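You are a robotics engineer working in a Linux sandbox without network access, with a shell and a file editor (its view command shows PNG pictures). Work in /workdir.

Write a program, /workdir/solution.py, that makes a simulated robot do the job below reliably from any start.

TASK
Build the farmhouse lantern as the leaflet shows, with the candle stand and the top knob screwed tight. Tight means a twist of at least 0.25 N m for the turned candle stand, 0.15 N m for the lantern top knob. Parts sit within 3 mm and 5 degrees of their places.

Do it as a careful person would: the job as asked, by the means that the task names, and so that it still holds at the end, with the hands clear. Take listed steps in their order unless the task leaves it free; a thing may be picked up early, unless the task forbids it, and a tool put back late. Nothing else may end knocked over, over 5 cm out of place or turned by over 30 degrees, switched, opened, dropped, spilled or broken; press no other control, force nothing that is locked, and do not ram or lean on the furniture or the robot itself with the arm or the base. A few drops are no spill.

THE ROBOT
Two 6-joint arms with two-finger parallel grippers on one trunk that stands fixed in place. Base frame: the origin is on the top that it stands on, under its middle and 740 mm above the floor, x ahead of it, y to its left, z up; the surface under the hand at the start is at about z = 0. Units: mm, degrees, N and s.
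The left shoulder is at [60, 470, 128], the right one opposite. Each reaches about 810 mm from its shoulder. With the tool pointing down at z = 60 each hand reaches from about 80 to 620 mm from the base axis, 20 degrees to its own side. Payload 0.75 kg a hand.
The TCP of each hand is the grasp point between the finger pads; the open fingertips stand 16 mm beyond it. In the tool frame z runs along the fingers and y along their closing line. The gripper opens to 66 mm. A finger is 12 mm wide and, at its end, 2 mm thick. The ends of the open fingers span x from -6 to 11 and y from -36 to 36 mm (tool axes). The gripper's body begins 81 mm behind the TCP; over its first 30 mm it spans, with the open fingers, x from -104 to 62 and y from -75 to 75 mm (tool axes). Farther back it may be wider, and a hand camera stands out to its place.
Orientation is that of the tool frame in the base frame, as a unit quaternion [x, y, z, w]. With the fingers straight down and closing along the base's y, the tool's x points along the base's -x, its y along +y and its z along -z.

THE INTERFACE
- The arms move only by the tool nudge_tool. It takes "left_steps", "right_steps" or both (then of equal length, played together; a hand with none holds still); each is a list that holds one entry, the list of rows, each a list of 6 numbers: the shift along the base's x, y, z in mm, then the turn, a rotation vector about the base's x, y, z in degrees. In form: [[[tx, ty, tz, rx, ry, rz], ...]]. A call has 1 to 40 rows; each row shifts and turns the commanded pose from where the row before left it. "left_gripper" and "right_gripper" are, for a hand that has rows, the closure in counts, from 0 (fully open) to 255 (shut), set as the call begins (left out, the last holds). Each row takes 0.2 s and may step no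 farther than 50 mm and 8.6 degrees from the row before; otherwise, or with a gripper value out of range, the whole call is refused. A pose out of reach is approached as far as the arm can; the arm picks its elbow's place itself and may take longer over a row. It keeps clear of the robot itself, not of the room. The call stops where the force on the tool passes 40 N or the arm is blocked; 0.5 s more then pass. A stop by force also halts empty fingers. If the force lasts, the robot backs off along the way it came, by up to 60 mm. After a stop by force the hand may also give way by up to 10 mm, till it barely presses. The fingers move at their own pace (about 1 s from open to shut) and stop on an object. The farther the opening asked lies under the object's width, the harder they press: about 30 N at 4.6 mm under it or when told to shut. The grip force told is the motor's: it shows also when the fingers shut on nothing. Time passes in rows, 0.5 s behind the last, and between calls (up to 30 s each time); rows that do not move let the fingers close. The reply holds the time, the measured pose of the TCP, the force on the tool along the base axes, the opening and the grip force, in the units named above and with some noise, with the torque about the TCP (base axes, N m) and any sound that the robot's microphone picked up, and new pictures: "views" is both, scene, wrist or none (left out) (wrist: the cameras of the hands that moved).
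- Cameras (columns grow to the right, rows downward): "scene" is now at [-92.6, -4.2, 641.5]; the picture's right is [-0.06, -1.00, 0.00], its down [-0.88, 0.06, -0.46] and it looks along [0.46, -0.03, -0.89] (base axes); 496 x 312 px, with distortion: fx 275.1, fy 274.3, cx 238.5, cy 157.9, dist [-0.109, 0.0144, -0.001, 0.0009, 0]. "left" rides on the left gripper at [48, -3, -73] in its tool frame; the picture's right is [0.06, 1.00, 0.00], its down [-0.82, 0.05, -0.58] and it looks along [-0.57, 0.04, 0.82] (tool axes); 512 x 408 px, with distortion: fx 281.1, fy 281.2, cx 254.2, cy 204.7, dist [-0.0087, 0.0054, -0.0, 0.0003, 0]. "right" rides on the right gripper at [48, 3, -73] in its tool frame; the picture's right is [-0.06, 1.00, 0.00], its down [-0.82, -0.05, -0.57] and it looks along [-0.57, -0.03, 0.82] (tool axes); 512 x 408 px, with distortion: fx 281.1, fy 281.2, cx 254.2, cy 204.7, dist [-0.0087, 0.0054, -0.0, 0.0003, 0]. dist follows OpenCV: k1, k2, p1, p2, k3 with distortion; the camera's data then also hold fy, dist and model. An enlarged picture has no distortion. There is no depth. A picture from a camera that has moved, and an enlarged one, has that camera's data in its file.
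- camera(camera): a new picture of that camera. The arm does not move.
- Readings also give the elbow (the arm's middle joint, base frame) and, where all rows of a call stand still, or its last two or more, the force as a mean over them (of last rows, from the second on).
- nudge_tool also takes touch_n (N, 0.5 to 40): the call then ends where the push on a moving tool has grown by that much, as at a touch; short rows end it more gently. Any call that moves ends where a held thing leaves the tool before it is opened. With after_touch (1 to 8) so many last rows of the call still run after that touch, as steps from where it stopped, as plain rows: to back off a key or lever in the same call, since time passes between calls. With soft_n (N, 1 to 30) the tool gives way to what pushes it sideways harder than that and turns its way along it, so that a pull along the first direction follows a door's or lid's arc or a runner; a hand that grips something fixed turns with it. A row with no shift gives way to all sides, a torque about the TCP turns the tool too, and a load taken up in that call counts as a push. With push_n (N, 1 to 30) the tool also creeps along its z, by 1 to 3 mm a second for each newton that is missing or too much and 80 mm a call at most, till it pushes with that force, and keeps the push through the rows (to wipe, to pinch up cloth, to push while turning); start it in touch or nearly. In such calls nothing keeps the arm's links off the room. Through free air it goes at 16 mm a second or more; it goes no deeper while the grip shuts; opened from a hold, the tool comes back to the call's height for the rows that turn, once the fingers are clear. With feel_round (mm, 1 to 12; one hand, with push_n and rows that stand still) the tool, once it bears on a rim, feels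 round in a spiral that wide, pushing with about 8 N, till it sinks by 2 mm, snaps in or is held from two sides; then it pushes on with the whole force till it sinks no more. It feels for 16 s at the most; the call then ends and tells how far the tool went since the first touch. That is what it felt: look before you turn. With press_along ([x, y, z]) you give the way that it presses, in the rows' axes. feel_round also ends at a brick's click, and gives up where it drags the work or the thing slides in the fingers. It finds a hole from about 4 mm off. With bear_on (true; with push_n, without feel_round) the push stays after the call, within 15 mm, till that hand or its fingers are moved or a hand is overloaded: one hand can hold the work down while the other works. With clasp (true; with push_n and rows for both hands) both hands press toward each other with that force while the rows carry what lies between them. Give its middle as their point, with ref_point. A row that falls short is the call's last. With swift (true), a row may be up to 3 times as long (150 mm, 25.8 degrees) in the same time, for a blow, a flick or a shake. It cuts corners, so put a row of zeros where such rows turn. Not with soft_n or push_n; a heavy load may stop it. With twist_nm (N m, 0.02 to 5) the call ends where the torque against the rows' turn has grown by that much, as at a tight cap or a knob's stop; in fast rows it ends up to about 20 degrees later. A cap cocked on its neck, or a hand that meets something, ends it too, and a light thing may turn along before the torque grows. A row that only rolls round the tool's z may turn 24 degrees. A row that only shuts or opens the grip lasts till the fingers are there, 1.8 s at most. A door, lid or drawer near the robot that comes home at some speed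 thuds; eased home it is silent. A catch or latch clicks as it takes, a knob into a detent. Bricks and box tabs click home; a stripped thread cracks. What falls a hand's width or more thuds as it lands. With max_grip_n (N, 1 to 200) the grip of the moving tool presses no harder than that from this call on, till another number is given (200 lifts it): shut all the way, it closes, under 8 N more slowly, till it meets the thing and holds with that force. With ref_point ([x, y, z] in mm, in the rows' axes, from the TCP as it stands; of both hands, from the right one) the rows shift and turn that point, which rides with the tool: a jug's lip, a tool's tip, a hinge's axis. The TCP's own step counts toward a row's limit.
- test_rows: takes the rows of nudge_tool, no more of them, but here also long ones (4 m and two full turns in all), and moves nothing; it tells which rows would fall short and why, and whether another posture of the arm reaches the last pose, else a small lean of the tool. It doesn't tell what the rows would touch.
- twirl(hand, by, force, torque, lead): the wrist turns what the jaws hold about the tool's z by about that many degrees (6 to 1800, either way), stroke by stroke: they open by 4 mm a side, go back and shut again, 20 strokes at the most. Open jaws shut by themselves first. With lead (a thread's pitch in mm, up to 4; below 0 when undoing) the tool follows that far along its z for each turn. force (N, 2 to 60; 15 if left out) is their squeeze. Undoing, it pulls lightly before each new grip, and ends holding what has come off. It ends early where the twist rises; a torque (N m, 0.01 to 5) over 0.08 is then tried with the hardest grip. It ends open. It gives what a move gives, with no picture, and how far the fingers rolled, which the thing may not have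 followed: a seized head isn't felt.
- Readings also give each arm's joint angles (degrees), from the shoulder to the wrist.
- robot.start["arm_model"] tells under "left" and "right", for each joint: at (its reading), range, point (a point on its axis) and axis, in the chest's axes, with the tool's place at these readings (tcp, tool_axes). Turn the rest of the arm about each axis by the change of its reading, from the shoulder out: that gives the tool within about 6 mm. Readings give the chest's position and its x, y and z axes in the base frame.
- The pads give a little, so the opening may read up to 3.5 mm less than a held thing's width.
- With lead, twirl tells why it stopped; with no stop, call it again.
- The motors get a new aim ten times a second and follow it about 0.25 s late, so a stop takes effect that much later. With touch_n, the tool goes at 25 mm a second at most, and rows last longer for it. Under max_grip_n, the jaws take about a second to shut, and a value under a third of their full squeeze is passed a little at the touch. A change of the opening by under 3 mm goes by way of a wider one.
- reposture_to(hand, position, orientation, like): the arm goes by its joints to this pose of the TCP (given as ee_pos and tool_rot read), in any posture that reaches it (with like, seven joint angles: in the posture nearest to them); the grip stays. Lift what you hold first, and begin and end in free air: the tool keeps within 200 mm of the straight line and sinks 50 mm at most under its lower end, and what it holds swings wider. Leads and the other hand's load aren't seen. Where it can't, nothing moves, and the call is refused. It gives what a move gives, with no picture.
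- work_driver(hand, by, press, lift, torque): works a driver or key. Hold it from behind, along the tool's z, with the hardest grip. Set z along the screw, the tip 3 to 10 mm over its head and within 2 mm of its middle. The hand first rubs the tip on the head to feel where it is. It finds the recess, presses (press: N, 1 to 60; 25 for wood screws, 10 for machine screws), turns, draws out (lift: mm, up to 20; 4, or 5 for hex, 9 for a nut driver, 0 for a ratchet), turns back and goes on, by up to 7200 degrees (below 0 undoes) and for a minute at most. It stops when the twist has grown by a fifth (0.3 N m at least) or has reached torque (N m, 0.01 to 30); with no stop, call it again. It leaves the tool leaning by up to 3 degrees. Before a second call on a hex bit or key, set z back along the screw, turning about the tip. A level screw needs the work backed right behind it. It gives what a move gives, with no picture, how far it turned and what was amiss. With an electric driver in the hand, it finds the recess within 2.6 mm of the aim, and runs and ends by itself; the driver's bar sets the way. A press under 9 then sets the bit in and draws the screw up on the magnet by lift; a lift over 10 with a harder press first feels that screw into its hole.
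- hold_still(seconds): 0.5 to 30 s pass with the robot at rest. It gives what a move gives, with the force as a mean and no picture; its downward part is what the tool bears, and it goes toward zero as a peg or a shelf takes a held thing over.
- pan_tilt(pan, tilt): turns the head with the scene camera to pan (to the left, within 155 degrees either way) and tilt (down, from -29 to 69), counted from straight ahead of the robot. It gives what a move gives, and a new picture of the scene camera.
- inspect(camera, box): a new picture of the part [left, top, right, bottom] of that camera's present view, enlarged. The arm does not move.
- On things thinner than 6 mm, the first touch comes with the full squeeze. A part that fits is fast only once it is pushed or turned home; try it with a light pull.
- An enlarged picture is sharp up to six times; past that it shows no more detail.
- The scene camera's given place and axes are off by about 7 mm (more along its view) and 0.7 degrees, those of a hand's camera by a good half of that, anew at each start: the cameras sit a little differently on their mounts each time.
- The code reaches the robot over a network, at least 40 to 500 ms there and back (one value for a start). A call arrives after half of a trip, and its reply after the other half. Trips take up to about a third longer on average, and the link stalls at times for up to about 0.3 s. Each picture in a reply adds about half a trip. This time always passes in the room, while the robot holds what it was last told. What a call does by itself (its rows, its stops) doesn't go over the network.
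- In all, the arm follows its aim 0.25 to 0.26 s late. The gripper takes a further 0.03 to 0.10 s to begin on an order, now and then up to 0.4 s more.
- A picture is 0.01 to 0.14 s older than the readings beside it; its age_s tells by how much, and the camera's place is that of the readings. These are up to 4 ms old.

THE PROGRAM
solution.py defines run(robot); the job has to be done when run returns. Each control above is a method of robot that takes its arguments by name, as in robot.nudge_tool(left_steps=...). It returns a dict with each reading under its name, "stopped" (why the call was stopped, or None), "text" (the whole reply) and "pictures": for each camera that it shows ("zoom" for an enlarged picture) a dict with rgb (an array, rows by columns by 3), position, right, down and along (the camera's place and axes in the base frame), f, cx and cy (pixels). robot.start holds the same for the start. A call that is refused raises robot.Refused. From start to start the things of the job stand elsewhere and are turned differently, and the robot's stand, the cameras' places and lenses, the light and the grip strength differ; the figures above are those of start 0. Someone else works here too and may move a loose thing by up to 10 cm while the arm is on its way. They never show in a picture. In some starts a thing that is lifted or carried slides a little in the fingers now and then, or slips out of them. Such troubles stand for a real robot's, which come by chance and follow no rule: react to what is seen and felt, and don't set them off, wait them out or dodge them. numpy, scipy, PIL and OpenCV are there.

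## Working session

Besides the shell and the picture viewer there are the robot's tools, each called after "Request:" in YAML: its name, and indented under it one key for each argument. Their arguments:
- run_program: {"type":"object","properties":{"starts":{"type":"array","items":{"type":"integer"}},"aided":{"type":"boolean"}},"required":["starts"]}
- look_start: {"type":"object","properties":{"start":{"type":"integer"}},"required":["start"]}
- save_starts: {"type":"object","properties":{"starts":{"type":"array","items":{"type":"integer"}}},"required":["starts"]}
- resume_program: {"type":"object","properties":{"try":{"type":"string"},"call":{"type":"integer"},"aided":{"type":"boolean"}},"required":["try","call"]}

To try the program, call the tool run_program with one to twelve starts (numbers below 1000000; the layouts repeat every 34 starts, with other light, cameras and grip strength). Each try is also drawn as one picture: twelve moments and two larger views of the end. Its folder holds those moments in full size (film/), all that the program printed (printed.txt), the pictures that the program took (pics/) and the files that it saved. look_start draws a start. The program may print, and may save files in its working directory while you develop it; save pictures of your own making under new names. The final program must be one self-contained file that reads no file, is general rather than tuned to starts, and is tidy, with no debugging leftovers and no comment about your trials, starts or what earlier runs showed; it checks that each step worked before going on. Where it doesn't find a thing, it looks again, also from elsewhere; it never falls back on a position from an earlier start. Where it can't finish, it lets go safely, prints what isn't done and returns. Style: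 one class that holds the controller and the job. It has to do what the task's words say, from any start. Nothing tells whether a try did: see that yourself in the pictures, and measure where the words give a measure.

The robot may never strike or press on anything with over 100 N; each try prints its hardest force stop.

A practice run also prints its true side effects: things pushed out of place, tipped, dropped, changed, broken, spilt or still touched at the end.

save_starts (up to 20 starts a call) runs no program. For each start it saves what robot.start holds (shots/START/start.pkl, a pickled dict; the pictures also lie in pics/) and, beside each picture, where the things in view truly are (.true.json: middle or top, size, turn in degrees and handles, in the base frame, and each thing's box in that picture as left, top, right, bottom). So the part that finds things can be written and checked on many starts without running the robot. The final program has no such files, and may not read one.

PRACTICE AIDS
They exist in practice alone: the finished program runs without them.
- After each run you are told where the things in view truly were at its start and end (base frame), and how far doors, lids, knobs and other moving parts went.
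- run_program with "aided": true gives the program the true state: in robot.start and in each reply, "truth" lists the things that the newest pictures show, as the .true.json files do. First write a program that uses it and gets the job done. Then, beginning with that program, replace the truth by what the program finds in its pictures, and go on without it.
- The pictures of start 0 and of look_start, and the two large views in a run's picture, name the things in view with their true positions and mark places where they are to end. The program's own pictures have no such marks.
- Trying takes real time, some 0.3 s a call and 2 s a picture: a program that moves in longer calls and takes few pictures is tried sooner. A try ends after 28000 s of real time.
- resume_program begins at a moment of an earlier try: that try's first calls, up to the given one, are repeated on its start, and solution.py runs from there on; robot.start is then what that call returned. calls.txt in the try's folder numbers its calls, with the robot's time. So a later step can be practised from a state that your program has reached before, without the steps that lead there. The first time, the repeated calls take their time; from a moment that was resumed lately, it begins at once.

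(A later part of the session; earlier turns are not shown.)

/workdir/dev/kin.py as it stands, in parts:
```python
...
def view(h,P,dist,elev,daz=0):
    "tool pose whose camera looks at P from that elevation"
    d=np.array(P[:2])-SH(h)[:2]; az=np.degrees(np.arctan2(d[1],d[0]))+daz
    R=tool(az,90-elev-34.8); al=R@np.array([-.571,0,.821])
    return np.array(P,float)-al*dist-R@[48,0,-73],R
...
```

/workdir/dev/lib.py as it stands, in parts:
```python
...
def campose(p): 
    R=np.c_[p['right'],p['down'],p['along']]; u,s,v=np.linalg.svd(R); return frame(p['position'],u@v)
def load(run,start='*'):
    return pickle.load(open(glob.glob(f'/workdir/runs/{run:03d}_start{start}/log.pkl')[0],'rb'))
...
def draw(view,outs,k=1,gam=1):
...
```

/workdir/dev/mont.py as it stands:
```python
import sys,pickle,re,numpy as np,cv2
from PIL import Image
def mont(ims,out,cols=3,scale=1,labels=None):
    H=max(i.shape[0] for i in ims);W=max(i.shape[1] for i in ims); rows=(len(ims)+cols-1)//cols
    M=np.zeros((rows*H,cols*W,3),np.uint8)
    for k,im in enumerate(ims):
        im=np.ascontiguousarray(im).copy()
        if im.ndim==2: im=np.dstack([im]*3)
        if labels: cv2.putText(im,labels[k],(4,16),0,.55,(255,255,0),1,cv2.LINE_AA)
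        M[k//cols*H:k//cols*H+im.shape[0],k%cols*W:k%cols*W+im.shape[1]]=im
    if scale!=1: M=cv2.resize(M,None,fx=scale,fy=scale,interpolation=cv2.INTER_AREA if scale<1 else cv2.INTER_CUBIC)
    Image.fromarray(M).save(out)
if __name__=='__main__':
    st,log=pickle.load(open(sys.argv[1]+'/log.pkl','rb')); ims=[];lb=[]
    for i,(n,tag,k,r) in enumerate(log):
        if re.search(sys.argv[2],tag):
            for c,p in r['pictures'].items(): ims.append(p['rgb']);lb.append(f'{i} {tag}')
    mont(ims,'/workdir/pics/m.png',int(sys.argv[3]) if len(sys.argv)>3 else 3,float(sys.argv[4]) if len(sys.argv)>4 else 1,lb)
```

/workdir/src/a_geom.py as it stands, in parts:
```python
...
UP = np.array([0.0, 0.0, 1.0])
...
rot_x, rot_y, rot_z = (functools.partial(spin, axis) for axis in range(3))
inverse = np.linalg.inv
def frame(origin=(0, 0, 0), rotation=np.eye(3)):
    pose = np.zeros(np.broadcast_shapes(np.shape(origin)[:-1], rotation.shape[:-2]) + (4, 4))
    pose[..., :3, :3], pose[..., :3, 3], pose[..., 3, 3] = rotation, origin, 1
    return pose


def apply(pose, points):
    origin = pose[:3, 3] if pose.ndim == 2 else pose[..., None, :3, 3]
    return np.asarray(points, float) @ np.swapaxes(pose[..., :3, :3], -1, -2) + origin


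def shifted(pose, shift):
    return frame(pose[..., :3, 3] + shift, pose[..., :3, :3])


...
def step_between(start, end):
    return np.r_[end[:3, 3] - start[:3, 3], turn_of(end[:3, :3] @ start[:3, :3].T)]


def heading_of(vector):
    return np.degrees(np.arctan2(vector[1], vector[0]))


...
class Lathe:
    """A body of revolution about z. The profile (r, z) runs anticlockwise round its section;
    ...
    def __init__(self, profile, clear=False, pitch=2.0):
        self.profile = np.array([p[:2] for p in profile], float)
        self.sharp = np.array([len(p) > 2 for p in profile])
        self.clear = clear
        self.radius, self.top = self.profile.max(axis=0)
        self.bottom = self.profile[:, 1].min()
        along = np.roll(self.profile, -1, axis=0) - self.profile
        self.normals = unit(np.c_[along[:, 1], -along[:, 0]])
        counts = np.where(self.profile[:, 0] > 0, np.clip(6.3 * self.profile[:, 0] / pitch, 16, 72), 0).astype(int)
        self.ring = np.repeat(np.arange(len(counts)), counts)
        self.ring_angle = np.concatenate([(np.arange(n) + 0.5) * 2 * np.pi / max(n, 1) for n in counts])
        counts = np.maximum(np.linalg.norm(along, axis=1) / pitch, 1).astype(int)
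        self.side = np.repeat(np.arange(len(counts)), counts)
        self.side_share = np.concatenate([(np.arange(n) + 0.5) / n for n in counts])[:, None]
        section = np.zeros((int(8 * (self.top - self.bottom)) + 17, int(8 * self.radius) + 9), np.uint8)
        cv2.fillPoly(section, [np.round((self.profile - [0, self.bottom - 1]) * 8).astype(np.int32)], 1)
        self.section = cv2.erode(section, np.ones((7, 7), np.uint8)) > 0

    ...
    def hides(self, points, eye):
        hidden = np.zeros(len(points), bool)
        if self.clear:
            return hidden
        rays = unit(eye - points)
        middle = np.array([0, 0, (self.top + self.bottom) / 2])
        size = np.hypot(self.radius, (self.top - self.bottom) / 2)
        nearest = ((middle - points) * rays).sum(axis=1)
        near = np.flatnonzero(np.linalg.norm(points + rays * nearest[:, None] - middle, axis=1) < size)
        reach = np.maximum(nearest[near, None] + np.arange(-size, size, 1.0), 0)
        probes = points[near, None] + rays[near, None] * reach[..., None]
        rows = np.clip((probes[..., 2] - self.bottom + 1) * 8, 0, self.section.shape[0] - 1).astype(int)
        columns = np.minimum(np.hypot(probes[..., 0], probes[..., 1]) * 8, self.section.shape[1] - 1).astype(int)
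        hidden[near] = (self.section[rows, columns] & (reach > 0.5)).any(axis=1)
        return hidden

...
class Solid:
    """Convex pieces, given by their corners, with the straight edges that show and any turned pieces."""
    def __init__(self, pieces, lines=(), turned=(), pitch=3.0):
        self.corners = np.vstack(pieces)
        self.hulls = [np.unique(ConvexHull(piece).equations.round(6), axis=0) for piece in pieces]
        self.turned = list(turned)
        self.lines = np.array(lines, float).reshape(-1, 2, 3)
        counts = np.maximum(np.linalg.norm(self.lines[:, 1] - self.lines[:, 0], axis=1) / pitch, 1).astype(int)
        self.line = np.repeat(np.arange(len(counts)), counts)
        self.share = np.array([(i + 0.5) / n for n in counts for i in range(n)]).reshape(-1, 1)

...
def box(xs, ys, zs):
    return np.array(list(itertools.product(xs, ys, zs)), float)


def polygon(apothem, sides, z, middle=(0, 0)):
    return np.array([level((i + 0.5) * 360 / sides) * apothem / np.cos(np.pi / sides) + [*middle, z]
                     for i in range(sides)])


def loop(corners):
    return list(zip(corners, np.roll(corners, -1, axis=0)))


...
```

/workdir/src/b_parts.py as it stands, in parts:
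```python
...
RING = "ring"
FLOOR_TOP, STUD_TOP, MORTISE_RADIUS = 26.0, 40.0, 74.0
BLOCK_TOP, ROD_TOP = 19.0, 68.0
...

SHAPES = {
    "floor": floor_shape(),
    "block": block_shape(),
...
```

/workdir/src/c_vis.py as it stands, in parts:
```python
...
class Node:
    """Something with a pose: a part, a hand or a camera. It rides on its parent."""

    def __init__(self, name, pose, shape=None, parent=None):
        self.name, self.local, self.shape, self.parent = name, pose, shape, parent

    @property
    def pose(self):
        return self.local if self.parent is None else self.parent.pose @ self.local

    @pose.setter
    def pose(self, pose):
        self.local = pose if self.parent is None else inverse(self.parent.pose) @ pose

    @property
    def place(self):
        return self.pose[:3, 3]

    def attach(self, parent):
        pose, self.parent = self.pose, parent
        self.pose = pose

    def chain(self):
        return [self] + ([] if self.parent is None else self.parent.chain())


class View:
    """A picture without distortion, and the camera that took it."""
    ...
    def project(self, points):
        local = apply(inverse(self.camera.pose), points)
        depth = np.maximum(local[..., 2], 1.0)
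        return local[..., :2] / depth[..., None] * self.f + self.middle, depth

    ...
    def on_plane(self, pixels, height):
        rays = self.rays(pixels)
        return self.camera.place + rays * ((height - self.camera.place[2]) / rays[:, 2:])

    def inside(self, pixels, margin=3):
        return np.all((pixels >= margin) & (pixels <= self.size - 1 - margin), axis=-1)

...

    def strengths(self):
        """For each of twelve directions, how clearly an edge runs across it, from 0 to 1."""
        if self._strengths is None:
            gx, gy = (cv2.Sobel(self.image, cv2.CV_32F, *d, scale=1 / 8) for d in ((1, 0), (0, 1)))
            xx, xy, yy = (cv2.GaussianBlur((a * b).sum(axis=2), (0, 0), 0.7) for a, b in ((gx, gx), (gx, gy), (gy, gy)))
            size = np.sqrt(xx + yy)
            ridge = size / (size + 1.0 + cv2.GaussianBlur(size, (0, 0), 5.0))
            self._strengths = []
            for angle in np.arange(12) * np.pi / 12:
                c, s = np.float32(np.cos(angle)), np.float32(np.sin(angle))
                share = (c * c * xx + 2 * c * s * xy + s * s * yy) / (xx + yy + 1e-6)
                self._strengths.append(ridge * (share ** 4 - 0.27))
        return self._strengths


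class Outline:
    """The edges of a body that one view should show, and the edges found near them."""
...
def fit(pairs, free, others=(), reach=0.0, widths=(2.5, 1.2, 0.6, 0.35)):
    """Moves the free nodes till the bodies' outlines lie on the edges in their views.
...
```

Request:
run_program:
  starts: [0,1,3,4,5,6,7,8,11,14]
  aided: true

```text
start 0: the program ran to its end; ended at 11 s after 16 calls; force stops 0; side effects: none; picture: runs/008_start0/film.png
truly, at the start (base frame, mm): lantern floor middle [384.0, 6.0, 22.0], turned -89.0 degrees; small glass dish middle [473.0, -357.0, 12.0], turned 169.0 degrees; flameless votive middle [471.0, -130.0, 29.0], turned 153.0 degrees; glass chimney middle [237.0, -446.0, 31.0], turned -175.0 degrees; lantern rib middle [317.0, 451.0, 13.0], turned -93.0 degrees; lantern rib middle [323.0, 403.0, 13.0], turned -93.0 degrees; lantern rib middle [312.0, 357.0, 13.0], turned -93.0 degrees; lantern rib middle [318.0, 310.0, 13.0], turned -93.0 degrees; lantern crown block middle [350.0, -205.0, 38.0], turned -90.0 degrees; tin lantern roof middle [273.0, -359.0, 13.0], turned 0.0 degrees; boxwood ring middle [160.0, 7.0, 7.0], turned -77.0 degrees; large spacer bead middle [126.0, -317.0, 10.0], turned -116.0 degrees; turned candle stand middle [441.0, -489.0, 27.0], turned -111.0 degrees; lantern top knob middle [242.0, 66.0, 20.0], turned 127.0 degrees; lantern rib tray middle [314.0, 380.0, 7.0], turned -93.0 degrees; lantern parts tray middle [370.0, -285.0, 7.0], turned -90.0 degrees
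truly, at the end (base frame, mm): lantern floor middle [384.0, 6.0, 22.0], turned -89.0 degrees; small glass dish middle [473.0, -357.0, 12.0], turned 169.0 degrees; flameless votive middle [471.0, -130.0, 29.0], turned 153.0 degrees; glass chimney middle [237.0, -446.0, 31.0], turned -175.0 degrees; lantern rib middle [317.0, 451.0, 13.0], turned -93.0 degrees; lantern rib middle [323.0, 403.0, 13.0], turned -93.0 degrees; lantern rib middle [312.0, 357.0, 13.0], turned -93.0 degrees; lantern rib middle [318.0, 310.0, 13.0], turned -93.0 degrees; lantern crown block middle [350.0, -205.0, 38.0], turned -90.0 degrees; tin lantern roof middle [273.0, -359.0, 13.0], turned 0.0 degrees; boxwood ring middle [160.0, 7.0, 7.0], turned -77.0 degrees; large spacer bead middle [126.0, -317.0, 10.0], turned -116.0 degrees; turned candle stand middle [441.0, -489.0, 27.0], turned -111.0 degrees; lantern top knob middle [242.0, 66.0, 20.0], turned 127.0 degrees; lantern rib tray middle [314.0, 380.0, 7.0], turned -93.0 degrees; lantern parts tray middle [370.0, -285.0, 7.0], turned -90.0 degrees

start 1: the program ran to its end; ended at 11 s after 16 calls; force stops 0; side effects: none; picture: runs/008_start1/film.png
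truly, at the start (base frame, mm): lantern floor middle [392.0, -12.0, 22.0], turned -85.0 degrees; small glass dish middle [182.0, -115.0, 8.0], turned 94.0 degrees; flameless votive middle [282.0, -381.0, 33.0], turned -13.0 degrees; glass chimney middle [389.0, -175.0, 31.0], turned 148.0 degrees; lantern rib middle [370.0, 366.0, 13.0], turned -90.0 degrees; lantern rib middle [378.0, 319.0, 13.0], turned -90.0 degrees; lantern rib middle [370.0, 272.0, 13.0], turned -90.0 degrees; lantern rib middle [378.0, 225.0, 13.0], turned -90.0 degrees; lantern crown block middle [350.0, -255.0, 38.0], turned -90.0 degrees; tin lantern roof middle [411.0, -517.0, 9.0], turned -8.0 degrees; boxwood ring middle [60.0, -121.0, 7.0], turned 83.0 degrees; large spacer bead middle [164.0, -382.0, 10.0], turned 92.0 degrees; turned candle stand middle [461.0, -366.0, 31.0], turned -91.0 degrees; lantern top knob middle [175.0, 232.0, 20.0], turned 81.0 degrees; lantern parts tray middle [370.0, -335.0, 7.0], turned -90.0 degrees; lantern rib tray middle [370.0, 295.0, 7.0], turned -90.0 degrees
truly, at the end (base frame, mm): lantern floor middle [392.0, -12.0, 22.0], turned -85.0 degrees; small glass dish middle [182.0, -115.0, 8.0], turned 94.0 degrees; flameless votive middle [282.0, -381.0, 33.0], turned -13.0 degrees; glass chimney middle [389.0, -175.0, 31.0], turned 148.0 degrees; lantern rib middle [370.0, 366.0, 13.0], turned -90.0 degrees; lantern rib middle [378.0, 319.0, 13.0], turned -90.0 degrees; lantern rib middle [370.0, 272.0, 13.0], turned -90.0 degrees; lantern rib middle [378.0, 225.0, 13.0], turned -90.0 degrees; lantern crown block middle [350.0, -255.0, 38.0], turned -90.0 degrees; tin lantern roof middle [411.0, -517.0, 9.0], turned -8.0 degrees; boxwood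 ring middle [60.0, -121.0, 7.0], turned 83.0 degrees; large spacer bead middle [164.0, -382.0, 10.0], turned 92.0 degrees; turned candle stand middle [461.0, -366.0, 31.0], turned -91.0 degrees; lantern top knob middle [175.0, 232.0, 20.0], turned 81.0 degrees; lantern parts tray middle [370.0, -335.0, 7.0], turned -90.0 degrees; lantern rib tray middle [370.0, 295.0, 7.0], turned -90.0 degrees

start 3: the program crashed; ended at 0 s after 0 calls; force stops 0; side effects: none; picture: runs/008_start3/film.png
truly, at the start (base frame, mm): lantern floor middle [180.0, -90.0, 22.0], turned -101.0 degrees; small glass dish middle [458.0, -320.0, 12.0], turned 0.0 degrees; flameless votive middle [423.0, -227.0, 29.0], turned -109.0 degrees; glass chimney middle [310.0, -436.0, 35.0], turned -143.0 degrees; lantern rib middle [370.0, 316.0, 13.0], turned -90.0 degrees; lantern rib middle [378.0, 269.0, 13.0], turned -90.0 degrees; lantern rib middle [370.0, 222.0, 13.0], turned -90.0 degrees; lantern rib middle [378.0, 175.0, 13.0], turned -90.0 degrees; lantern crown block middle [358.0, -120.0, 34.0], turned -12.0 degrees; tin lantern roof middle [359.0, -572.0, 9.0], turned 87.0 degrees; boxwood ring middle [327.0, -316.0, 11.0], turned -22.0 degrees; large spacer bead middle [451.0, -76.0, 10.0], turned -73.0 degrees; turned candle stand middle [483.0, -484.0, 31.0], turned 160.0 degrees; lantern top knob middle [127.0, 86.0, 20.0], turned 16.0 degrees; lantern parts tray middle [370.0, -385.0, 7.0], turned -90.0 degrees; lantern rib tray middle [370.0, 245.0, 7.0], turned -90.0 degrees
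truly, at the end (base frame, mm): lantern floor middle [180.0, -90.0, 22.0], turned -101.0 degrees; small glass dish middle [458.0, -320.0, 12.0], turned 0.0 degrees; flameless votive middle [423.0, -227.0, 29.0], turned -109.0 degrees; glass chimney middle [310.0, -436.0, 35.0], turned -143.0 degrees; lantern rib middle [370.0, 316.0, 13.0], turned -90.0 degrees; lantern rib middle [378.0, 269.0, 13.0], turned -90.0 degrees; lantern rib middle [370.0, 222.0, 13.0], turned -90.0 degrees; lantern rib middle [378.0, 175.0, 13.0], turned -90.0 degrees; lantern crown block middle [358.0, -120.0, 34.0], turned -12.0 degrees; tin lantern roof middle [359.0, -572.0, 9.0], turned 87.0 degrees; boxwood ring middle [327.0, -316.0, 11.0], turned -22.0 degrees; large spacer bead middle [451.0, -76.0, 10.0], turned -73.0 degrees; turned candle stand middle [483.0, -484.0, 31.0], turned 160.0 degrees; lantern top knob middle [127.0, 86.0, 20.0], turned 16.0 degrees; lantern parts tray middle [370.0, -385.0, 7.0], turned -90.0 degrees; lantern rib tray middle [370.0, 245.0, 7.0], turned -90.0 degrees
Traceback (most recent call last):
  File "solution.py", line 7, in run
    for h in SG: d.goq(h,park[h])
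                 ~~~~~^^^^^^^^^^^
  File "/workdir/dev/kin.py", line 39, in goq
    P=[s.cmd[h]]+[fk(h,q0+(q-q0)*(i+1)/n) for i in range(n)]
                           ~^~~
TypeError: unsupported operand type(s) for -: 'float' and 'NoneType'

start 4: the program ran to its end; ended at 10 s after 16 calls; force stops 0; side effects: none; picture: runs/008_start4/film.png
truly, at the start (base frame, mm): lantern floor middle [303.0, 66.0, 22.0], turned -142.0 degrees; small glass dish middle [458.0, -170.0, 12.0], turned 0.0 degrees; flameless votive middle [170.0, -362.0, 29.0], turned -15.0 degrees; glass chimney middle [107.0, -168.0, 31.0], turned 105.0 degrees; lantern rib middle [360.0, 431.0, 13.0], turned -90.0 degrees; lantern rib middle [369.0, 384.0, 13.0], turned -90.0 degrees; lantern rib middle [361.0, 337.0, 13.0], turned -90.0 degrees; lantern rib middle [369.0, 290.0, 13.0], turned -90.0 degrees; lantern crown block middle [350.0, -155.0, 38.0], turned -90.0 degrees; tin lantern roof middle [309.0, -266.0, 13.0], turned -147.0 degrees; boxwood ring middle [357.0, -401.0, 7.0], turned 168.0 degrees; large spacer bead middle [646.0, -240.0, 10.0], turned -123.0 degrees; turned candle stand middle [446.0, -296.0, 31.0], turned -15.0 degrees; lantern top knob middle [373.0, 535.0, 20.0], turned -114.0 degrees; lantern parts tray middle [370.0, -235.0, 7.0], turned -90.0 degrees; lantern leaflet middle [643.0, 60.0, 133.0], turned -89.0 degrees
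truly, at the end (base frame, mm): lantern floor middle [303.0, 66.0, 22.0], turned -142.0 degrees; small glass dish middle [458.0, -170.0, 12.0], turned 0.0 degrees; flameless votive middle [170.0, -362.0, 29.0], turned -15.0 degrees; glass chimney middle [107.0, -168.0, 31.0], turned 105.0 degrees; lantern rib middle [360.0, 431.0, 13.0], turned -90.0 degrees; lantern rib middle [369.0, 384.0, 13.0], turned -90.0 degrees; lantern rib middle [361.0, 337.0, 13.0], turned -90.0 degrees; lantern rib middle [369.0, 290.0, 13.0], turned -90.0 degrees; lantern crown block middle [350.0, -155.0, 38.0], turned -90.0 degrees; tin lantern roof middle [309.0, -266.0, 13.0], turned -147.0 degrees; boxwood ring middle [357.0, -401.0, 7.0], turned 168.0 degrees; large spacer bead middle [646.0, -240.0, 10.0], turned -123.0 degrees; turned candle stand middle [446.0, -296.0, 31.0], turned -15.0 degrees; lantern top knob middle [373.0, 535.0, 20.0], turned -114.0 degrees; lantern rib tray middle [361.0, 360.0, 7.0], turned -90.0 degrees

start 5: the program ran to its end; ended at 12 s after 16 calls; force stops 0; side effects: none; picture: runs/008_start5/film.png
truly, at the start (base frame, mm): lantern floor middle [333.0, 87.0, 22.0], turned -98.0 degrees; small glass dish middle [458.0, -170.0, 12.0], turned 0.0 degrees; flameless votive middle [423.0, -66.0, 29.0], turned -168.0 degrees; glass chimney middle [237.0, -417.0, 31.0], turned 176.0 degrees; lantern rib middle [323.0, 471.0, 13.0], turned -95.0 degrees; lantern rib middle [327.0, 423.0, 13.0], turned -95.0 degrees; lantern rib middle [315.0, 377.0, 13.0], turned -95.0 degrees; lantern rib middle [319.0, 329.0, 13.0], turned -95.0 degrees; lantern crown block middle [350.0, -155.0, 38.0], turned -90.0 degrees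; tin lantern roof middle [298.0, -263.0, 13.0], turned 58.0 degrees; boxwood ring middle [607.0, -230.0, 7.0], turned -174.0 degrees; large spacer bead middle [549.0, -431.0, 10.0], turned 65.0 degrees; turned candle stand middle [399.0, -314.0, 31.0], turned -88.0 degrees; lantern top knob middle [217.0, 558.0, 20.0], turned -116.0 degrees; lantern parts tray middle [370.0, -235.0, 7.0], turned -90.0 degrees; lantern leaflet middle [615.0, 137.0, 133.0], turned -87.0 degrees
truly, at the end (base frame, mm): lantern floor middle [333.0, 87.0, 22.0], turned -98.0 degrees; small glass dish middle [458.0, -170.0, 12.0], turned 0.0 degrees; flameless votive middle [423.0, -66.0, 29.0], turned -168.0 degrees; glass chimney middle [237.0, -417.0, 31.0], turned 176.0 degrees; lantern rib middle [323.0, 471.0, 13.0], turned -95.0 degrees; lantern rib middle [327.0, 423.0, 13.0], turned -95.0 degrees; lantern rib middle [315.0, 377.0, 13.0], turned -95.0 degrees; lantern rib middle [319.0, 329.0, 13.0], turned -95.0 degrees; lantern crown block middle [350.0, -155.0, 38.0], turned -90.0 degrees; tin lantern roof middle [298.0, -263.0, 13.0], turned 58.0 degrees; boxwood ring middle [607.0, -230.0, 7.0], turned -174.0 degrees; large spacer bead middle [549.0, -431.0, 10.0], turned 65.0 degrees; turned candle stand middle [399.0, -314.0, 31.0], turned -88.0 degrees; lantern top knob middle [217.0, 558.0, 20.0], turned -116.0 degrees; lantern rib tray middle [317.0, 400.0, 7.0], turned -95.0 degrees

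start 6: the program ran to its end; ended at 11 s after 16 calls; force stops 0; side effects: none; picture: runs/008_start6/film.png
truly, at the start (base frame, mm): lantern floor middle [311.0, 9.0, 22.0], turned 168.0 degrees; small glass dish middle [447.0, -260.0, 12.0], turned 86.0 degrees; flameless votive middle [346.0, -140.0, 29.0], turned -75.0 degrees; glass chimney middle [62.0, -128.0, 31.0], turned 173.0 degrees; lantern rib middle [370.0, 366.0, 13.0], turned -90.0 degrees; lantern rib middle [378.0, 319.0, 13.0], turned -90.0 degrees; lantern rib middle [370.0, 272.0, 13.0], turned -90.0 degrees; lantern rib middle [378.0, 225.0, 13.0], turned -90.0 degrees; lantern crown block middle [302.0, -263.0, 38.0], turned 21.0 degrees; tin lantern roof middle [273.0, -409.0, 13.0], turned 0.0 degrees; boxwood ring middle [308.0, -550.0, 7.0], turned -163.0 degrees; large spacer bead middle [72.0, -284.0, 10.0], turned 126.0 degrees; turned candle stand middle [449.0, -429.0, 31.0], turned -82.0 degrees; lantern top knob middle [176.0, 178.0, 20.0], turned 117.0 degrees; lantern parts tray middle [370.0, -335.0, 7.0], turned -90.0 degrees; lantern leaflet middle [639.0, -20.0, 133.0], turned -90.0 degrees
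truly, at the end (base frame, mm): lantern floor middle [311.0, 9.0, 22.0], turned 168.0 degrees; small glass dish middle [447.0, -260.0, 12.0], turned 86.0 degrees; flameless votive middle [346.0, -140.0, 29.0], turned -75.0 degrees; glass chimney middle [62.0, -128.0, 31.0], turned 173.0 degrees; lantern rib middle [370.0, 366.0, 13.0], turned -90.0 degrees; lantern rib middle [378.0, 319.0, 13.0], turned -90.0 degrees; lantern rib middle [370.0, 272.0, 13.0], turned -90.0 degrees; lantern rib middle [378.0, 225.0, 13.0], turned -90.0 degrees; lantern crown block middle [302.0, -263.0, 38.0], turned 21.0 degrees; tin lantern roof middle [273.0, -409.0, 13.0], turned 0.0 degrees; boxwood ring middle [308.0, -550.0, 7.0], turned -163.0 degrees; large spacer bead middle [72.0, -284.0, 10.0], turned 126.0 degrees; turned candle stand middle [449.0, -429.0, 31.0], turned -82.0 degrees; lantern top knob middle [176.0, 178.0, 20.0], turned 117.0 degrees; lantern parts tray middle [370.0, -335.0, 7.0], turned -90.0 degrees; lantern rib tray middle [370.0, 295.0, 7.0], turned -90.0 degrees

start 7: the program ran to its end; ended at 10 s after 16 calls; force stops 0; side effects: none; picture: runs/008_start7/film.png
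truly, at the start (base frame, mm): lantern floor middle [368.0, 125.0, 22.0], turned -10.0 degrees; small glass dish middle [458.0, -170.0, 12.0], turned 0.0 degrees; flameless votive middle [571.0, -281.0, 29.0], turned -41.0 degrees; glass chimney middle [175.0, -291.0, 31.0], turned -120.0 degrees; lantern rib middle [370.0, 466.0, 13.0], turned -90.0 degrees; lantern rib middle [378.0, 419.0, 13.0], turned -90.0 degrees; lantern rib middle [370.0, 372.0, 13.0], turned -90.0 degrees; lantern rib middle [378.0, 325.0, 13.0], turned -90.0 degrees; lantern crown block middle [350.0, -155.0, 38.0], turned -90.0 degrees; tin lantern roof middle [238.0, -58.0, 9.0], turned -112.0 degrees; boxwood ring middle [195.0, 142.0, 7.0], turned -38.0 degrees; large spacer bead middle [405.0, -22.0, 10.0], turned -73.0 degrees; turned candle stand middle [446.0, -327.0, 31.0], turned -46.0 degrees; lantern top knob middle [427.0, 594.0, 20.0], turned 89.0 degrees; lantern parts tray middle [370.0, -235.0, 7.0], turned -90.0 degrees; lantern rib tray middle [370.0, 395.0, 7.0], turned -90.0 degrees
truly, at the end (base frame, mm): lantern floor middle [368.0, 125.0, 22.0], turned -10.0 degrees; small glass dish middle [458.0, -170.0, 12.0], turned 0.0 degrees; flameless votive middle [571.0, -281.0, 29.0], turned -41.0 degrees; glass chimney middle [175.0, -291.0, 31.0], turned -120.0 degrees; lantern rib middle [370.0, 466.0, 13.0], turned -90.0 degrees; lantern rib middle [378.0, 419.0, 13.0], turned -90.0 degrees; lantern rib middle [370.0, 372.0, 13.0], turned -90.0 degrees; lantern rib middle [378.0, 325.0, 13.0], turned -90.0 degrees; lantern crown block middle [350.0, -155.0, 38.0], turned -90.0 degrees; tin lantern roof middle [238.0, -58.0, 9.0], turned -112.0 degrees;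 boxwood ring middle [195.0, 142.0, 7.0], turned -38.0 degrees; large spacer bead middle [405.0, -22.0, 10.0], turned -73.0 degrees; turned candle stand middle [446.0, -327.0, 31.0], turned -46.0 degrees; lantern top knob middle [427.0, 594.0, 20.0], turned 89.0 degrees; lantern rib tray middle [370.0, 395.0, 7.0], turned -90.0 degrees

start 8: the program ran to its end; ended at 15 s after 16 calls; force stops 0; side effects: none; picture: runs/008_start8/film.png
truly, at the start (base frame, mm): lantern floor middle [404.0, 39.0, 22.0], turned -17.0 degrees; small glass dish middle [369.0, -201.0, 12.0], turned 1.0 degrees; flameless votive middle [158.0, -205.0, 33.0], turned -143.0 degrees; glass chimney middle [554.0, -336.0, 31.0], turned 51.0 degrees; lantern rib middle [313.0, 390.0, 13.0], turned -87.0 degrees; lantern rib middle [324.0, 344.0, 13.0], turned -87.0 degrees; lantern rib middle [318.0, 297.0, 13.0], turned -87.0 degrees; lantern rib middle [328.0, 250.0, 13.0], turned -87.0 degrees; lantern crown block middle [182.0, 47.0, 34.0], turned -4.0 degrees; tin lantern roof middle [331.0, -477.0, 9.0], turned -127.0 degrees; boxwood ring middle [177.0, -359.0, 11.0], turned -160.0 degrees; large spacer bead middle [113.0, 7.0, 10.0], turned -101.0 degrees; turned candle stand middle [279.0, -245.0, 31.0], turned 92.0 degrees; lantern top knob middle [203.0, 530.0, 20.0], turned 96.0 degrees; lantern parts tray middle [282.0, -267.0, 7.0], turned -89.0 degrees; lantern leaflet middle [638.0, 28.0, 133.0], turned -90.0 degrees
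truly, at the end (base frame, mm): lantern floor middle [404.0, 39.0, 22.0], turned -17.0 degrees; small glass dish middle [369.0, -201.0, 12.0], turned 1.0 degrees; flameless votive middle [158.0, -205.0, 33.0], turned -143.0 degrees; glass chimney middle [554.0, -336.0, 31.0], turned 51.0 degrees; lantern rib middle [313.0, 390.0, 13.0], turned -87.0 degrees; lantern rib middle [324.0, 344.0, 13.0], turned -87.0 degrees; lantern rib middle [318.0, 297.0, 13.0], turned -87.0 degrees; lantern rib middle [328.0, 250.0, 13.0], turned -87.0 degrees; lantern crown block middle [182.0, 47.0, 34.0], turned -4.0 degrees; tin lantern roof middle [331.0, -477.0, 9.0], turned -127.0 degrees; boxwood ring middle [177.0, -359.0, 11.0], turned -160.0 degrees; large spacer bead middle [113.0, 7.0, 10.0], turned -101.0 degrees; turned candle stand middle [279.0, -245.0, 31.0], turned 92.0 degrees; lantern top knob middle [203.0, 530.0, 20.0], turned 96.0 degrees; lantern rib tray middle [317.0, 319.0, 7.0], turned -87.0 degrees; lantern parts tray middle [282.0, -267.0, 7.0], turned -89.0 degrees

start 11: the program ran to its end; ended at 8 s after 16 calls; force stops 0; side effects: none; picture: runs/008_start11/film.png
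truly, at the start (base frame, mm): lantern floor middle [379.0, 90.0, 22.0], turned -69.0 degrees; small glass dish middle [458.0, -170.0, 12.0], turned 0.0 degrees; flameless votive middle [437.0, -73.0, 29.0], turned 140.0 degrees; glass chimney middle [260.0, -439.0, 31.0], turned 64.0 degrees; lantern rib middle [364.0, 478.0, 13.0], turned -90.0 degrees; lantern rib middle [372.0, 431.0, 13.0], turned -90.0 degrees; lantern rib middle [364.0, 384.0, 13.0], turned -90.0 degrees; lantern rib middle [372.0, 337.0, 13.0], turned -90.0 degrees; lantern crown block middle [343.0, -212.0, 38.0], turned 63.0 degrees; tin lantern roof middle [89.0, -249.0, 9.0], turned -67.0 degrees; boxwood ring middle [148.0, 20.0, 7.0], turned -37.0 degrees; large spacer bead middle [253.0, -117.0, 14.0], turned 85.0 degrees; turned candle stand middle [293.0, -304.0, 31.0], turned -24.0 degrees; lantern top knob middle [165.0, 333.0, 20.0], turned -99.0 degrees; lantern parts tray middle [370.0, -235.0, 7.0], turned -90.0 degrees; lantern rib tray middle [364.0, 407.0, 7.0], turned -90.0 degrees
truly, at the end (base frame, mm): lantern floor middle [379.0, 90.0, 22.0], turned -69.0 degrees; small glass dish middle [458.0, -170.0, 12.0], turned 0.0 degrees; flameless votive middle [437.0, -73.0, 29.0], turned 140.0 degrees; glass chimney middle [260.0, -439.0, 31.0], turned 64.0 degrees; lantern rib middle [364.0, 478.0, 13.0], turned -90.0 degrees; lantern rib middle [372.0, 431.0, 13.0], turned -90.0 degrees; lantern rib middle [364.0, 384.0, 13.0], turned -90.0 degrees; lantern rib middle [372.0, 337.0, 13.0], turned -90.0 degrees; lantern crown block middle [343.0, -212.0, 38.0], turned 63.0 degrees; tin lantern roof middle [89.0, -249.0, 9.0], turned -67.0 degrees; boxwood ring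 middle [148.0, 20.0, 7.0], turned -37.0 degrees; large spacer bead middle [253.0, -117.0, 14.0], turned 85.0 degrees; turned candle stand middle [293.0, -304.0, 31.0], turned -24.0 degrees; lantern top knob middle [165.0, 333.0, 20.0], turned -99.0 degrees; lantern rib tray middle [364.0, 407.0, 7.0], turned -90.0 degrees

start 14: the program ran to its end; ended at 14 s after 16 calls; force stops 0; side effects: none; picture: runs/008_start14/film.png
truly, at the start (base frame, mm): lantern floor middle [344.0, 146.0, 22.0], turned 89.0 degrees; small glass dish middle [436.0, -192.0, 12.0], turned -73.0 degrees; flameless votive middle [268.0, -413.0, 29.0], turned -173.0 degrees; glass chimney middle [109.0, -123.0, 31.0], turned -84.0 degrees; lantern rib middle [356.0, 465.0, 13.0], turned -90.0 degrees; lantern rib middle [363.0, 418.0, 13.0], turned -90.0 degrees; lantern rib middle [355.0, 371.0, 13.0], turned -90.0 degrees; lantern rib middle [363.0, 324.0, 13.0], turned -90.0 degrees; lantern crown block middle [327.0, -21.0, 34.0], turned 40.0 degrees; tin lantern roof middle [372.0, -432.0, 9.0], turned 16.0 degrees; boxwood ring middle [177.0, -2.0, 7.0], turned -58.0 degrees; large spacer bead middle [336.0, -261.0, 14.0], turned 40.0 degrees; turned candle stand middle [437.0, -9.0, 27.0], turned 62.0 degrees; lantern top knob middle [315.0, 609.0, 20.0], turned 142.0 degrees; lantern parts tray middle [370.0, -235.0, 7.0], turned -90.0 degrees; lantern rib tray middle [355.0, 394.0, 7.0], turned -90.0 degrees
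truly, at the end (base frame, mm): lantern floor middle [344.0, 146.0, 22.0], turned 89.0 degrees; small glass dish middle [436.0, -192.0, 12.0], turned -73.0 degrees; flameless votive middle [268.0, -413.0, 29.0], turned -173.0 degrees; glass chimney middle [109.0, -123.0, 31.0], turned -84.0 degrees; lantern rib middle [356.0, 465.0, 13.0], turned -90.0 degrees; lantern rib middle [363.0, 418.0, 13.0], turned -90.0 degrees; lantern rib middle [355.0, 371.0, 13.0], turned -90.0 degrees; lantern rib middle [363.0, 324.0, 13.0], turned -90.0 degrees; lantern crown block middle [327.0, -21.0, 34.0], turned 40.0 degrees; tin lantern roof middle [372.0, -432.0, 9.0], turned 16.0 degrees; boxwood ring middle [177.0, -2.0, 7.0], turned -58.0 degrees; large spacer bead middle [336.0, -261.0, 14.0], turned 40.0 degrees; turned candle stand middle [437.0, -9.0, 27.0], turned 62.0 degrees; lantern top knob middle [315.0, 609.0, 20.0], turned 142.0 degrees; lantern rib tray middle [355.0, 394.0, 7.0], turned -90.0 degrees
```

```bash
cd /workdir/dev && cat > d1.py <<'EOF'
from lib import *
def stitched(pics,f=None):
    f=f or np.mean([p['f'] for p in pics])
    lo=np.min([-np.array([p['cx'],p['cy']])*f/p['f'] for p in pics],0); hi=np.max([(np.array(p['rgb'].shape[1::-1])-[p['cx'],p['cy']])*f/p['f'] for p in pics],0)
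    size=tuple(np.ceil(hi-lo).astype(int)); tot=np.zeros(size[::-1]+(4,),np.float32)
    for p in pics:
        k=f/p['f']; h,w=p['rgb'].shape[:2]
        wt=np.outer(np.minimum(np.arange(h),np.arange(h)[::-1]),np.minimum(np.arange(w),np.arange(w)[::-1])).astype(np.float32)+1
        im=np.dstack([p['rgb'],np.ones((h,w))]).astype(np.float32)*wt[...,None]
        tot+=cv2.warpAffine(im,np.array([[k,0,-k*p['cx']-lo[0]],[0,k,-k*p['cy']-lo[1]]]),size)
    return dict(pics[0],rgb=(tot[...,:3]/np.maximum(tot[...,3:],1e-3)).astype(np.uint8),f=f,cx=-lo[0],cy=-lo[1])
if __name__=='__main__':
    for k in (4,8):
        st,log=load(8,k); P=[r['pictures']['zoom'] for n,t,kk,r in log if t=='tile']
        print([round(p['f']) for p in P],[p['rgb'].shape for p in P][:5]); s=stitched(P); print(s['rgb'].shape)
        cv2.imwrite(f'/workdir/pics/st{k}.png',s['rgb'][...,::-1])
    print([o for o in log[-1][3]['truth'] if 'leaf' in o['name']],[o for o in st['truth'] if 'leaf' in o['name']]); print(log[-1][3]['pictures']['zoom']['f'],log[-1][3]['pictures']['zoom']['rgb'].shape)
EOF
python3 d1.py
```

```text
[801, 897, 891, 783, 828, 931, 926, 810, 804, 905, 899, 786] [(312, 496, 3), (312, 496, 3), (312, 496, 3), (312, 496, 3), (312, 496, 3)]
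(851, 1713, 3)
[701, 805, 797, 683, 729, 842, 836, 711, 704, 813, 807, 686] [(312, 496, 3), (312, 496, 3), (312, 496, 3), (312, 496, 3), (312, 496, 3)]
(857, 1718, 3)
[] [{'name': 'lantern leaflet', 'centre': [638.0, 28.0, 133.0], 'size': [420.0, 193.0, 265.0], 'yaw': -90.0, 'tilt': 0, 'foot_top_z': [0.0, 265.0]}]
213.6 (312, 496, 3)
```

View /workdir/pics/st4.png

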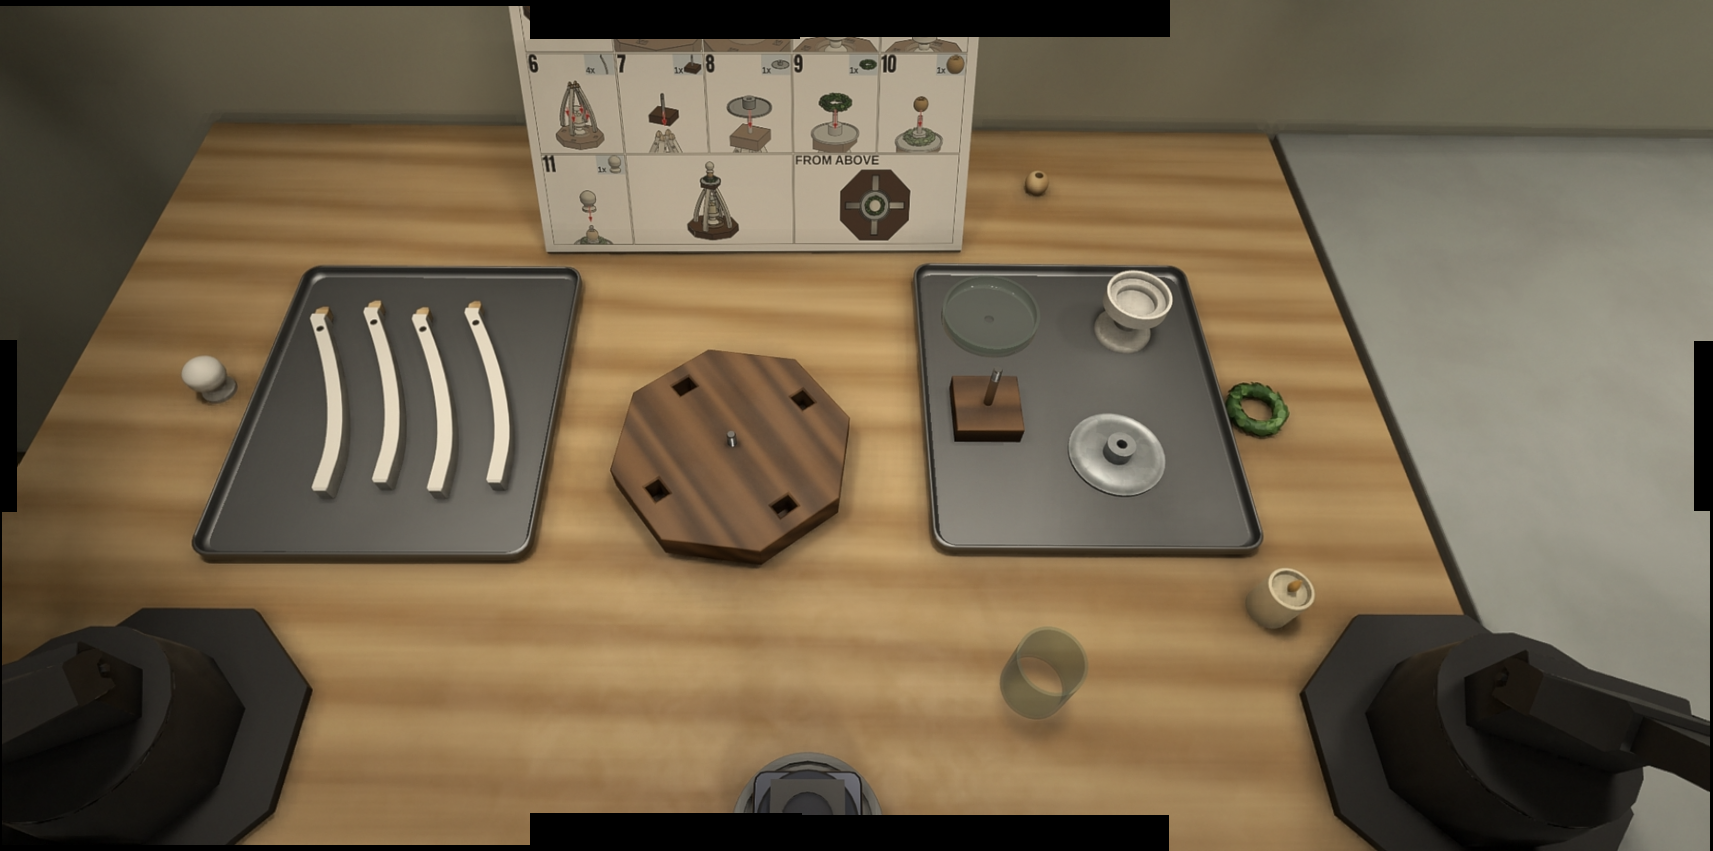

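```bash
cd /workdir
python3 - <<'EOF'
s=open('/workdir/src/c_vis.py').read()
s+='''

def overhead(pictures, camera, f=640.0):
    """Joins pictures of the scene camera into one view that looks straight down from where it stands."""
    down = Node("overhead", frame(camera.place, np.array([[0.0, -1, 0], [-1, 0, 0], [0, 0, -1]])))
    down.attach(camera)
    middle, size = np.array([1.2, 1.35]) * f, (int(2.4 * f), int(1.3 * f))
    total = np.zeros(size[::-1] + (4,), np.float32)
    for picture in pictures:
        rows, columns = (np.minimum(np.arange(n), np.arange(n)[::-1]) + 1.0 for n in picture["rgb"].shape[:2])
        weights = np.outer(rows, columns)[..., None]
        warp = lens(f, *middle) @ down.local[:3, :3].T @ inverse(lens(picture["f"], picture["cx"], picture["cy"]))
        total += cv2.warpPerspective(np.dstack([picture["rgb"] * weights, weights]).astype(np.float32), warp, size)
    rgb = total[..., :3] / np.maximum(total[..., 3:], 1e-3)
    return View({"rgb": rgb.astype(np.uint8), "f": f, "cx": middle[0], "cy": middle[1]}, down)


def lens(f, cx, cy):
    return np.array([[f, 0, cx], [0, f, cy], [0, 0, 1]])


def spot(view, shape, rests, area, spacing, count=6):
    """The poses in the area (x from, to, y from, to) at which a shape's outline best matches the view.

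    rests holds the poses that it may have at the origin. Returns up to count of them, well apart, best first."""
    middle = np.array([0, 0, shape.middle[2]])
    found = []
    for x, y, rest in itertools.product(np.arange(area[0] + spacing / 2, area[1] + spacing / 2, spacing),
                                        np.arange(area[2] + spacing / 2, area[3] + spacing / 2, spacing), rests):
        body = Node("guess", shifted(rest, [x, y, 0]), shape)
        anchor = apply(body.pose, middle)
        pixel = view.project(anchor)[0]
        if not view.inside(pixel, -20):
            continue
        outline = Outline(view, body)
        cell = view.project(anchor + box([-0.55 * spacing, 0.55 * spacing], [-0.55 * spacing, 0.55 * spacing], [0]))[0]
        low, high = (np.clip(np.round(corner - pixel), -150, 150).astype(int) for corner in (cell.min(0), cell.max(0)))
        scores = outline.scores(low, high) * min(1.0, len(outline.points) / 30)
        shift = np.array(np.unravel_index(scores.argmax(), scores.shape)[::-1]) + low
        found.append((scores.max(), shifted(body.pose, view.on_plane(pixel + shift, anchor[2])[0] - anchor)))
    best = []
    for _, pose in sorted(found, key=lambda item: -item[0]):
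        if all(np.linalg.norm(apply(pose, middle) - apply(other, middle)) > 12 for other in best):
            best.append(pose)
            if len(best) == count:
                break
    return best
'''
s=s.replace('''    def strengths(self):''','''    def silhouette(self, body, margin=0):
        """The pixels that the body's convex hull covers, widened by the margin."""
        mask = np.zeros(self.size[::-1], np.uint8)
        hull = cv2.convexHull(np.round(self.project(apply(body.pose, body.shape.corners))[0]).astype(np.int32))
        cv2.fillConvexPoly(mask, hull, 1)
        if margin:
            cv2.polylines(mask, [hull], True, int(margin > 0), 2 * abs(margin))
        return mask > 0

    def blank(self, body):
        """Takes the edges that a body accounts for out of further searches."""
        mask = self.silhouette(body, 2)
        for strength in self.strengths():
            strength[mask] = 0

    def strengths(self):''')
s=s.replace('''    @property
    def support(self):''','''    @property
    def strength(self):
        return float(self.scores((-1, -1), (1, 1)).max()) if len(self.points) else 0.0

    @property
    def support(self):''')
open('/workdir/src/c_vis.py','w').write(s)
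s=open('/workdir/src/a_geom.py').read()
s=s.replace('''        self.bottom = self.profile[:, 1].min()
''','''        self.bottom = self.profile[:, 1].min()
        self.middle = UP * (self.top + self.bottom) / 2
        self.corners = np.vstack([polygon(r * np.cos(np.pi / 16), 16, z) for r, z in self.profile])
''')
s=s.replace('''        middle = np.array([0, 0, (self.top + self.bottom) / 2])
        size = np.hypot(self.radius, (self.top - self.bottom) / 2)
        nearest = ((middle - points) * rays).sum(axis=1)
        near = np.flatnonzero(np.linalg.norm(points + rays * nearest[:, None] - middle, axis=1) < size)''','''        size = np.hypot(self.radius, (self.top - self.bottom) / 2)
        nearest = ((self.middle - points) * rays).sum(axis=1)
        near = np.flatnonzero(np.linalg.norm(points + rays * nearest[:, None] - self.middle, axis=1) < size)''')
s=s.replace('''        self.corners = np.vstack(pieces)
''','''        self.pieces = list(pieces)
        self.corners = np.vstack(self.pieces + [piece.corners for piece in turned])
        self.middle = np.vstack(self.pieces).mean(axis=0)
''')
open('/workdir/src/a_geom.py','w').write(s)
s=open('/workdir/src/b_parts.py').read()
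s=s.replace('''SHAPES = {
''','''def tray_shape():
    """Its long side runs along x."""
    rims = [box([s * 147, s * 155], [-135, 135], [0, 14]) for s in (1, -1)]
    rims += [box([-155, 155], [s * 127, s * 135], [0, 14]) for s in (1, -1)]
    lines = [([s * 155, -115, 12], [s * 155, 115, 12]) for s in (1, -1)]
    lines += [([-135, s * 135, 12], [135, s * 135, 12]) for s in (1, -1)]
    return Solid(rims + [box([-150, 150], [-130, 130], [0, TRAY_BED])], lines, pitch=6.0)


def leaflet_shape(lean=100):
    """It stands on its lower edge, along y, and leans back toward +x."""
    face = np.array([[0, -210, 2], [0, 210, 2], [lean, 210, 265], [lean, -210, 265]], float)
    return Solid([np.vstack([face, box([0, 193], [-210, 210], [0])])], loop(face), pitch=6.0)


SHAPES = {
    "tray": tray_shape(),
    "leaflet": leaflet_shape(),
    "pole": Lathe([(0, 0), (58, 0), (58, 700), (0, 700)]),
    "plinth": Solid([np.vstack([polygon(105, 8, 0), polygon(105, 8, 20), polygon(70, 8, 160)])]),
''')
s=s.replace('FLOOR_TOP, STUD_TOP,','TRAY_BED = 4.0\nFLOOR_TOP, STUD_TOP,')
open('/workdir/src/b_parts.py','w').write(s)
EOF
cd dev && cat > d2.py <<'EOF'
from lib import *
import time
NAMES={'lantern floor':'floor','small glass dish':'dish','flameless votive':'votive','glass chimney':'chimney','lantern rib':'rib','lantern crown block':'block','tin lantern roof':'roof','boxwood ring':'ring','large spacer bead':'bead','turned candle stand':'stand','lantern top knob':'knob','lantern rib tray':'tray','lantern parts tray':'tray','lantern leaflet':'leaflet'}
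def truths(st,log):
    T={}
    for tr in [st['truth']]+[r['truth'] for n,t,k,r in log]:
        for o in tr: T[(o['name'],round(o['centre'][1]/20))]=o
    out={}
    for o in T.values(): out.setdefault(NAMES[o['name']],[]).append(o)
    return out
if __name__=='__main__':
  ims=[]
  for k in (4,5,6,8):
    st,log=load(8,k); P=[r['pictures']['zoom'] for n,t,kk,r in log if t=='tile']; T=truths(st,log)
    cam=Node('scene',campose(P[0])); c0=cam.pose; t=time.time(); co=overhead(P,cam,260); v=overhead(P,cam)
    c=spot(co,SHAPES['floor'],frame([0,0,0],rot_z(np.arange(0,90,5))),(60,540,-240,300),160,2)
    fl=Node('floor',c[0],SHAPES['floor']); FR={cam:[7,7,15,.7,.7,.7],fl:[300,300,.01,.01,.01,30]}
    o=fit([(v,fl)],FR,widths=(5,2.5,1.2,.6,.35)); print(k,time.time()-t,o[0].support,fl.place,heading_of(fl.pose[:3,0]),T['floor'][0]['centre'],T['floor'][0]['yaw'],step_between(c0,cam.pose))
    L=T['leaflet'][0]; lf=Node('l',frame(np.array(L['centre'])*[1,1,0]+rot_z(L['yaw']+90)@[-96,0,0],rot_z(L['yaw']+90)),SHAPES['leaflet']); p0=lf.pose
    full=View(log[-1][3]['pictures']['zoom'],cam)
    o+=fit([(full,lf)],{lf:[10,10,.01,.01,20,2]},widths=(20,10,5,2.5,1.5)); print('   leaflet',step_between(p0,lf.pose),o[-1].support); ims.append(draw(full,o,1.5))
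    for tr in T['tray']:
        b=Node('t',frame(np.array(tr['centre'])*[1,1,0],rot_z(tr['yaw']+90)),SHAPES['tray']); p0=b.pose; o+=fit([(v,b)],{b:[10,10,.01,.01,.01,3]},reach=15,widths=(2.5,1.5)); print('   tray',step_between(p0,b.pose),o[-1].support)
    if k==8: cv2.imwrite('/workdir/pics/o.png',draw(v,o)[...,::-1])
  mont(ims,'/workdir/pics/m.png',2)
EOF
python3 d2.py
```

```text
4 1.0818564891815186 0.861995753715499 [294.56  66.15   0.  ] 37.669605641033705 [303.0, 66.0, 22.0] -142.0 [  0.01   0.   -11.58  -0.75   0.3   -0.  ]
   leaflet [-6.13  0.69  0.    0.    8.26  0.54] 0.7887931034482759
   tray [-8.98 -4.74 -0.   -0.   -0.    0.01] 1.0
   tray [-9.32  0.18 -0.    0.   -0.    0.29] 1.0
5 1.0078387260437012 0.9065817409766455 [334.12  82.39   0.  ] 81.05953521475345 [333.0, 87.0, 22.0] -98.0 [ 0.01 -0.   -6.1   0.24  0.34 -0.  ]
   leaflet [ 2.48 -5.79 -0.    0.    8.45 -0.08] 0.7931034482758621
   tray [-3.82 -8.35 -0.    0.    0.   -0.08] 0.4457831325301205
   tray [ 3.94 -4.93 -0.    0.   -0.   -0.53] 1.0
6 1.0297002792358398 0.9129511677282378 [323.55   3.09  -0.  ] 77.80678497453134 [311.0, 9.0, 22.0] 168.0 [-0.    0.    5.04 -0.32  0.    0.  ]
   leaflet [13.68 -5.61 -0.   -0.01  8.81 -0.87] 0.7413793103448276
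   tray [ 1.8  -0.12  0.   -0.   -0.   -0.42] 1.0
   tray [ 6.67 -1.9   0.   -0.    0.   -0.33] 0.9879518072289156
8 0.9868957996368408 0.9256900212314225 [417.43  37.83  -0.  ] 73.57384649021965 [404.0, 39.0, 22.0] -17.0 [-0.01  0.   11.81 -0.41 -0.19  0.  ]
   leaflet [15.06 -0.79 -0.    0.    8.49  0.64] 0.7543103448275862
   tray [ 5.85 -6.49  0.    0.    0.   -0.17] 0.9879518072289156
   tray [ 4.21  3.42  0.   -0.    0.   -0.06] 0.9518072289156626
```

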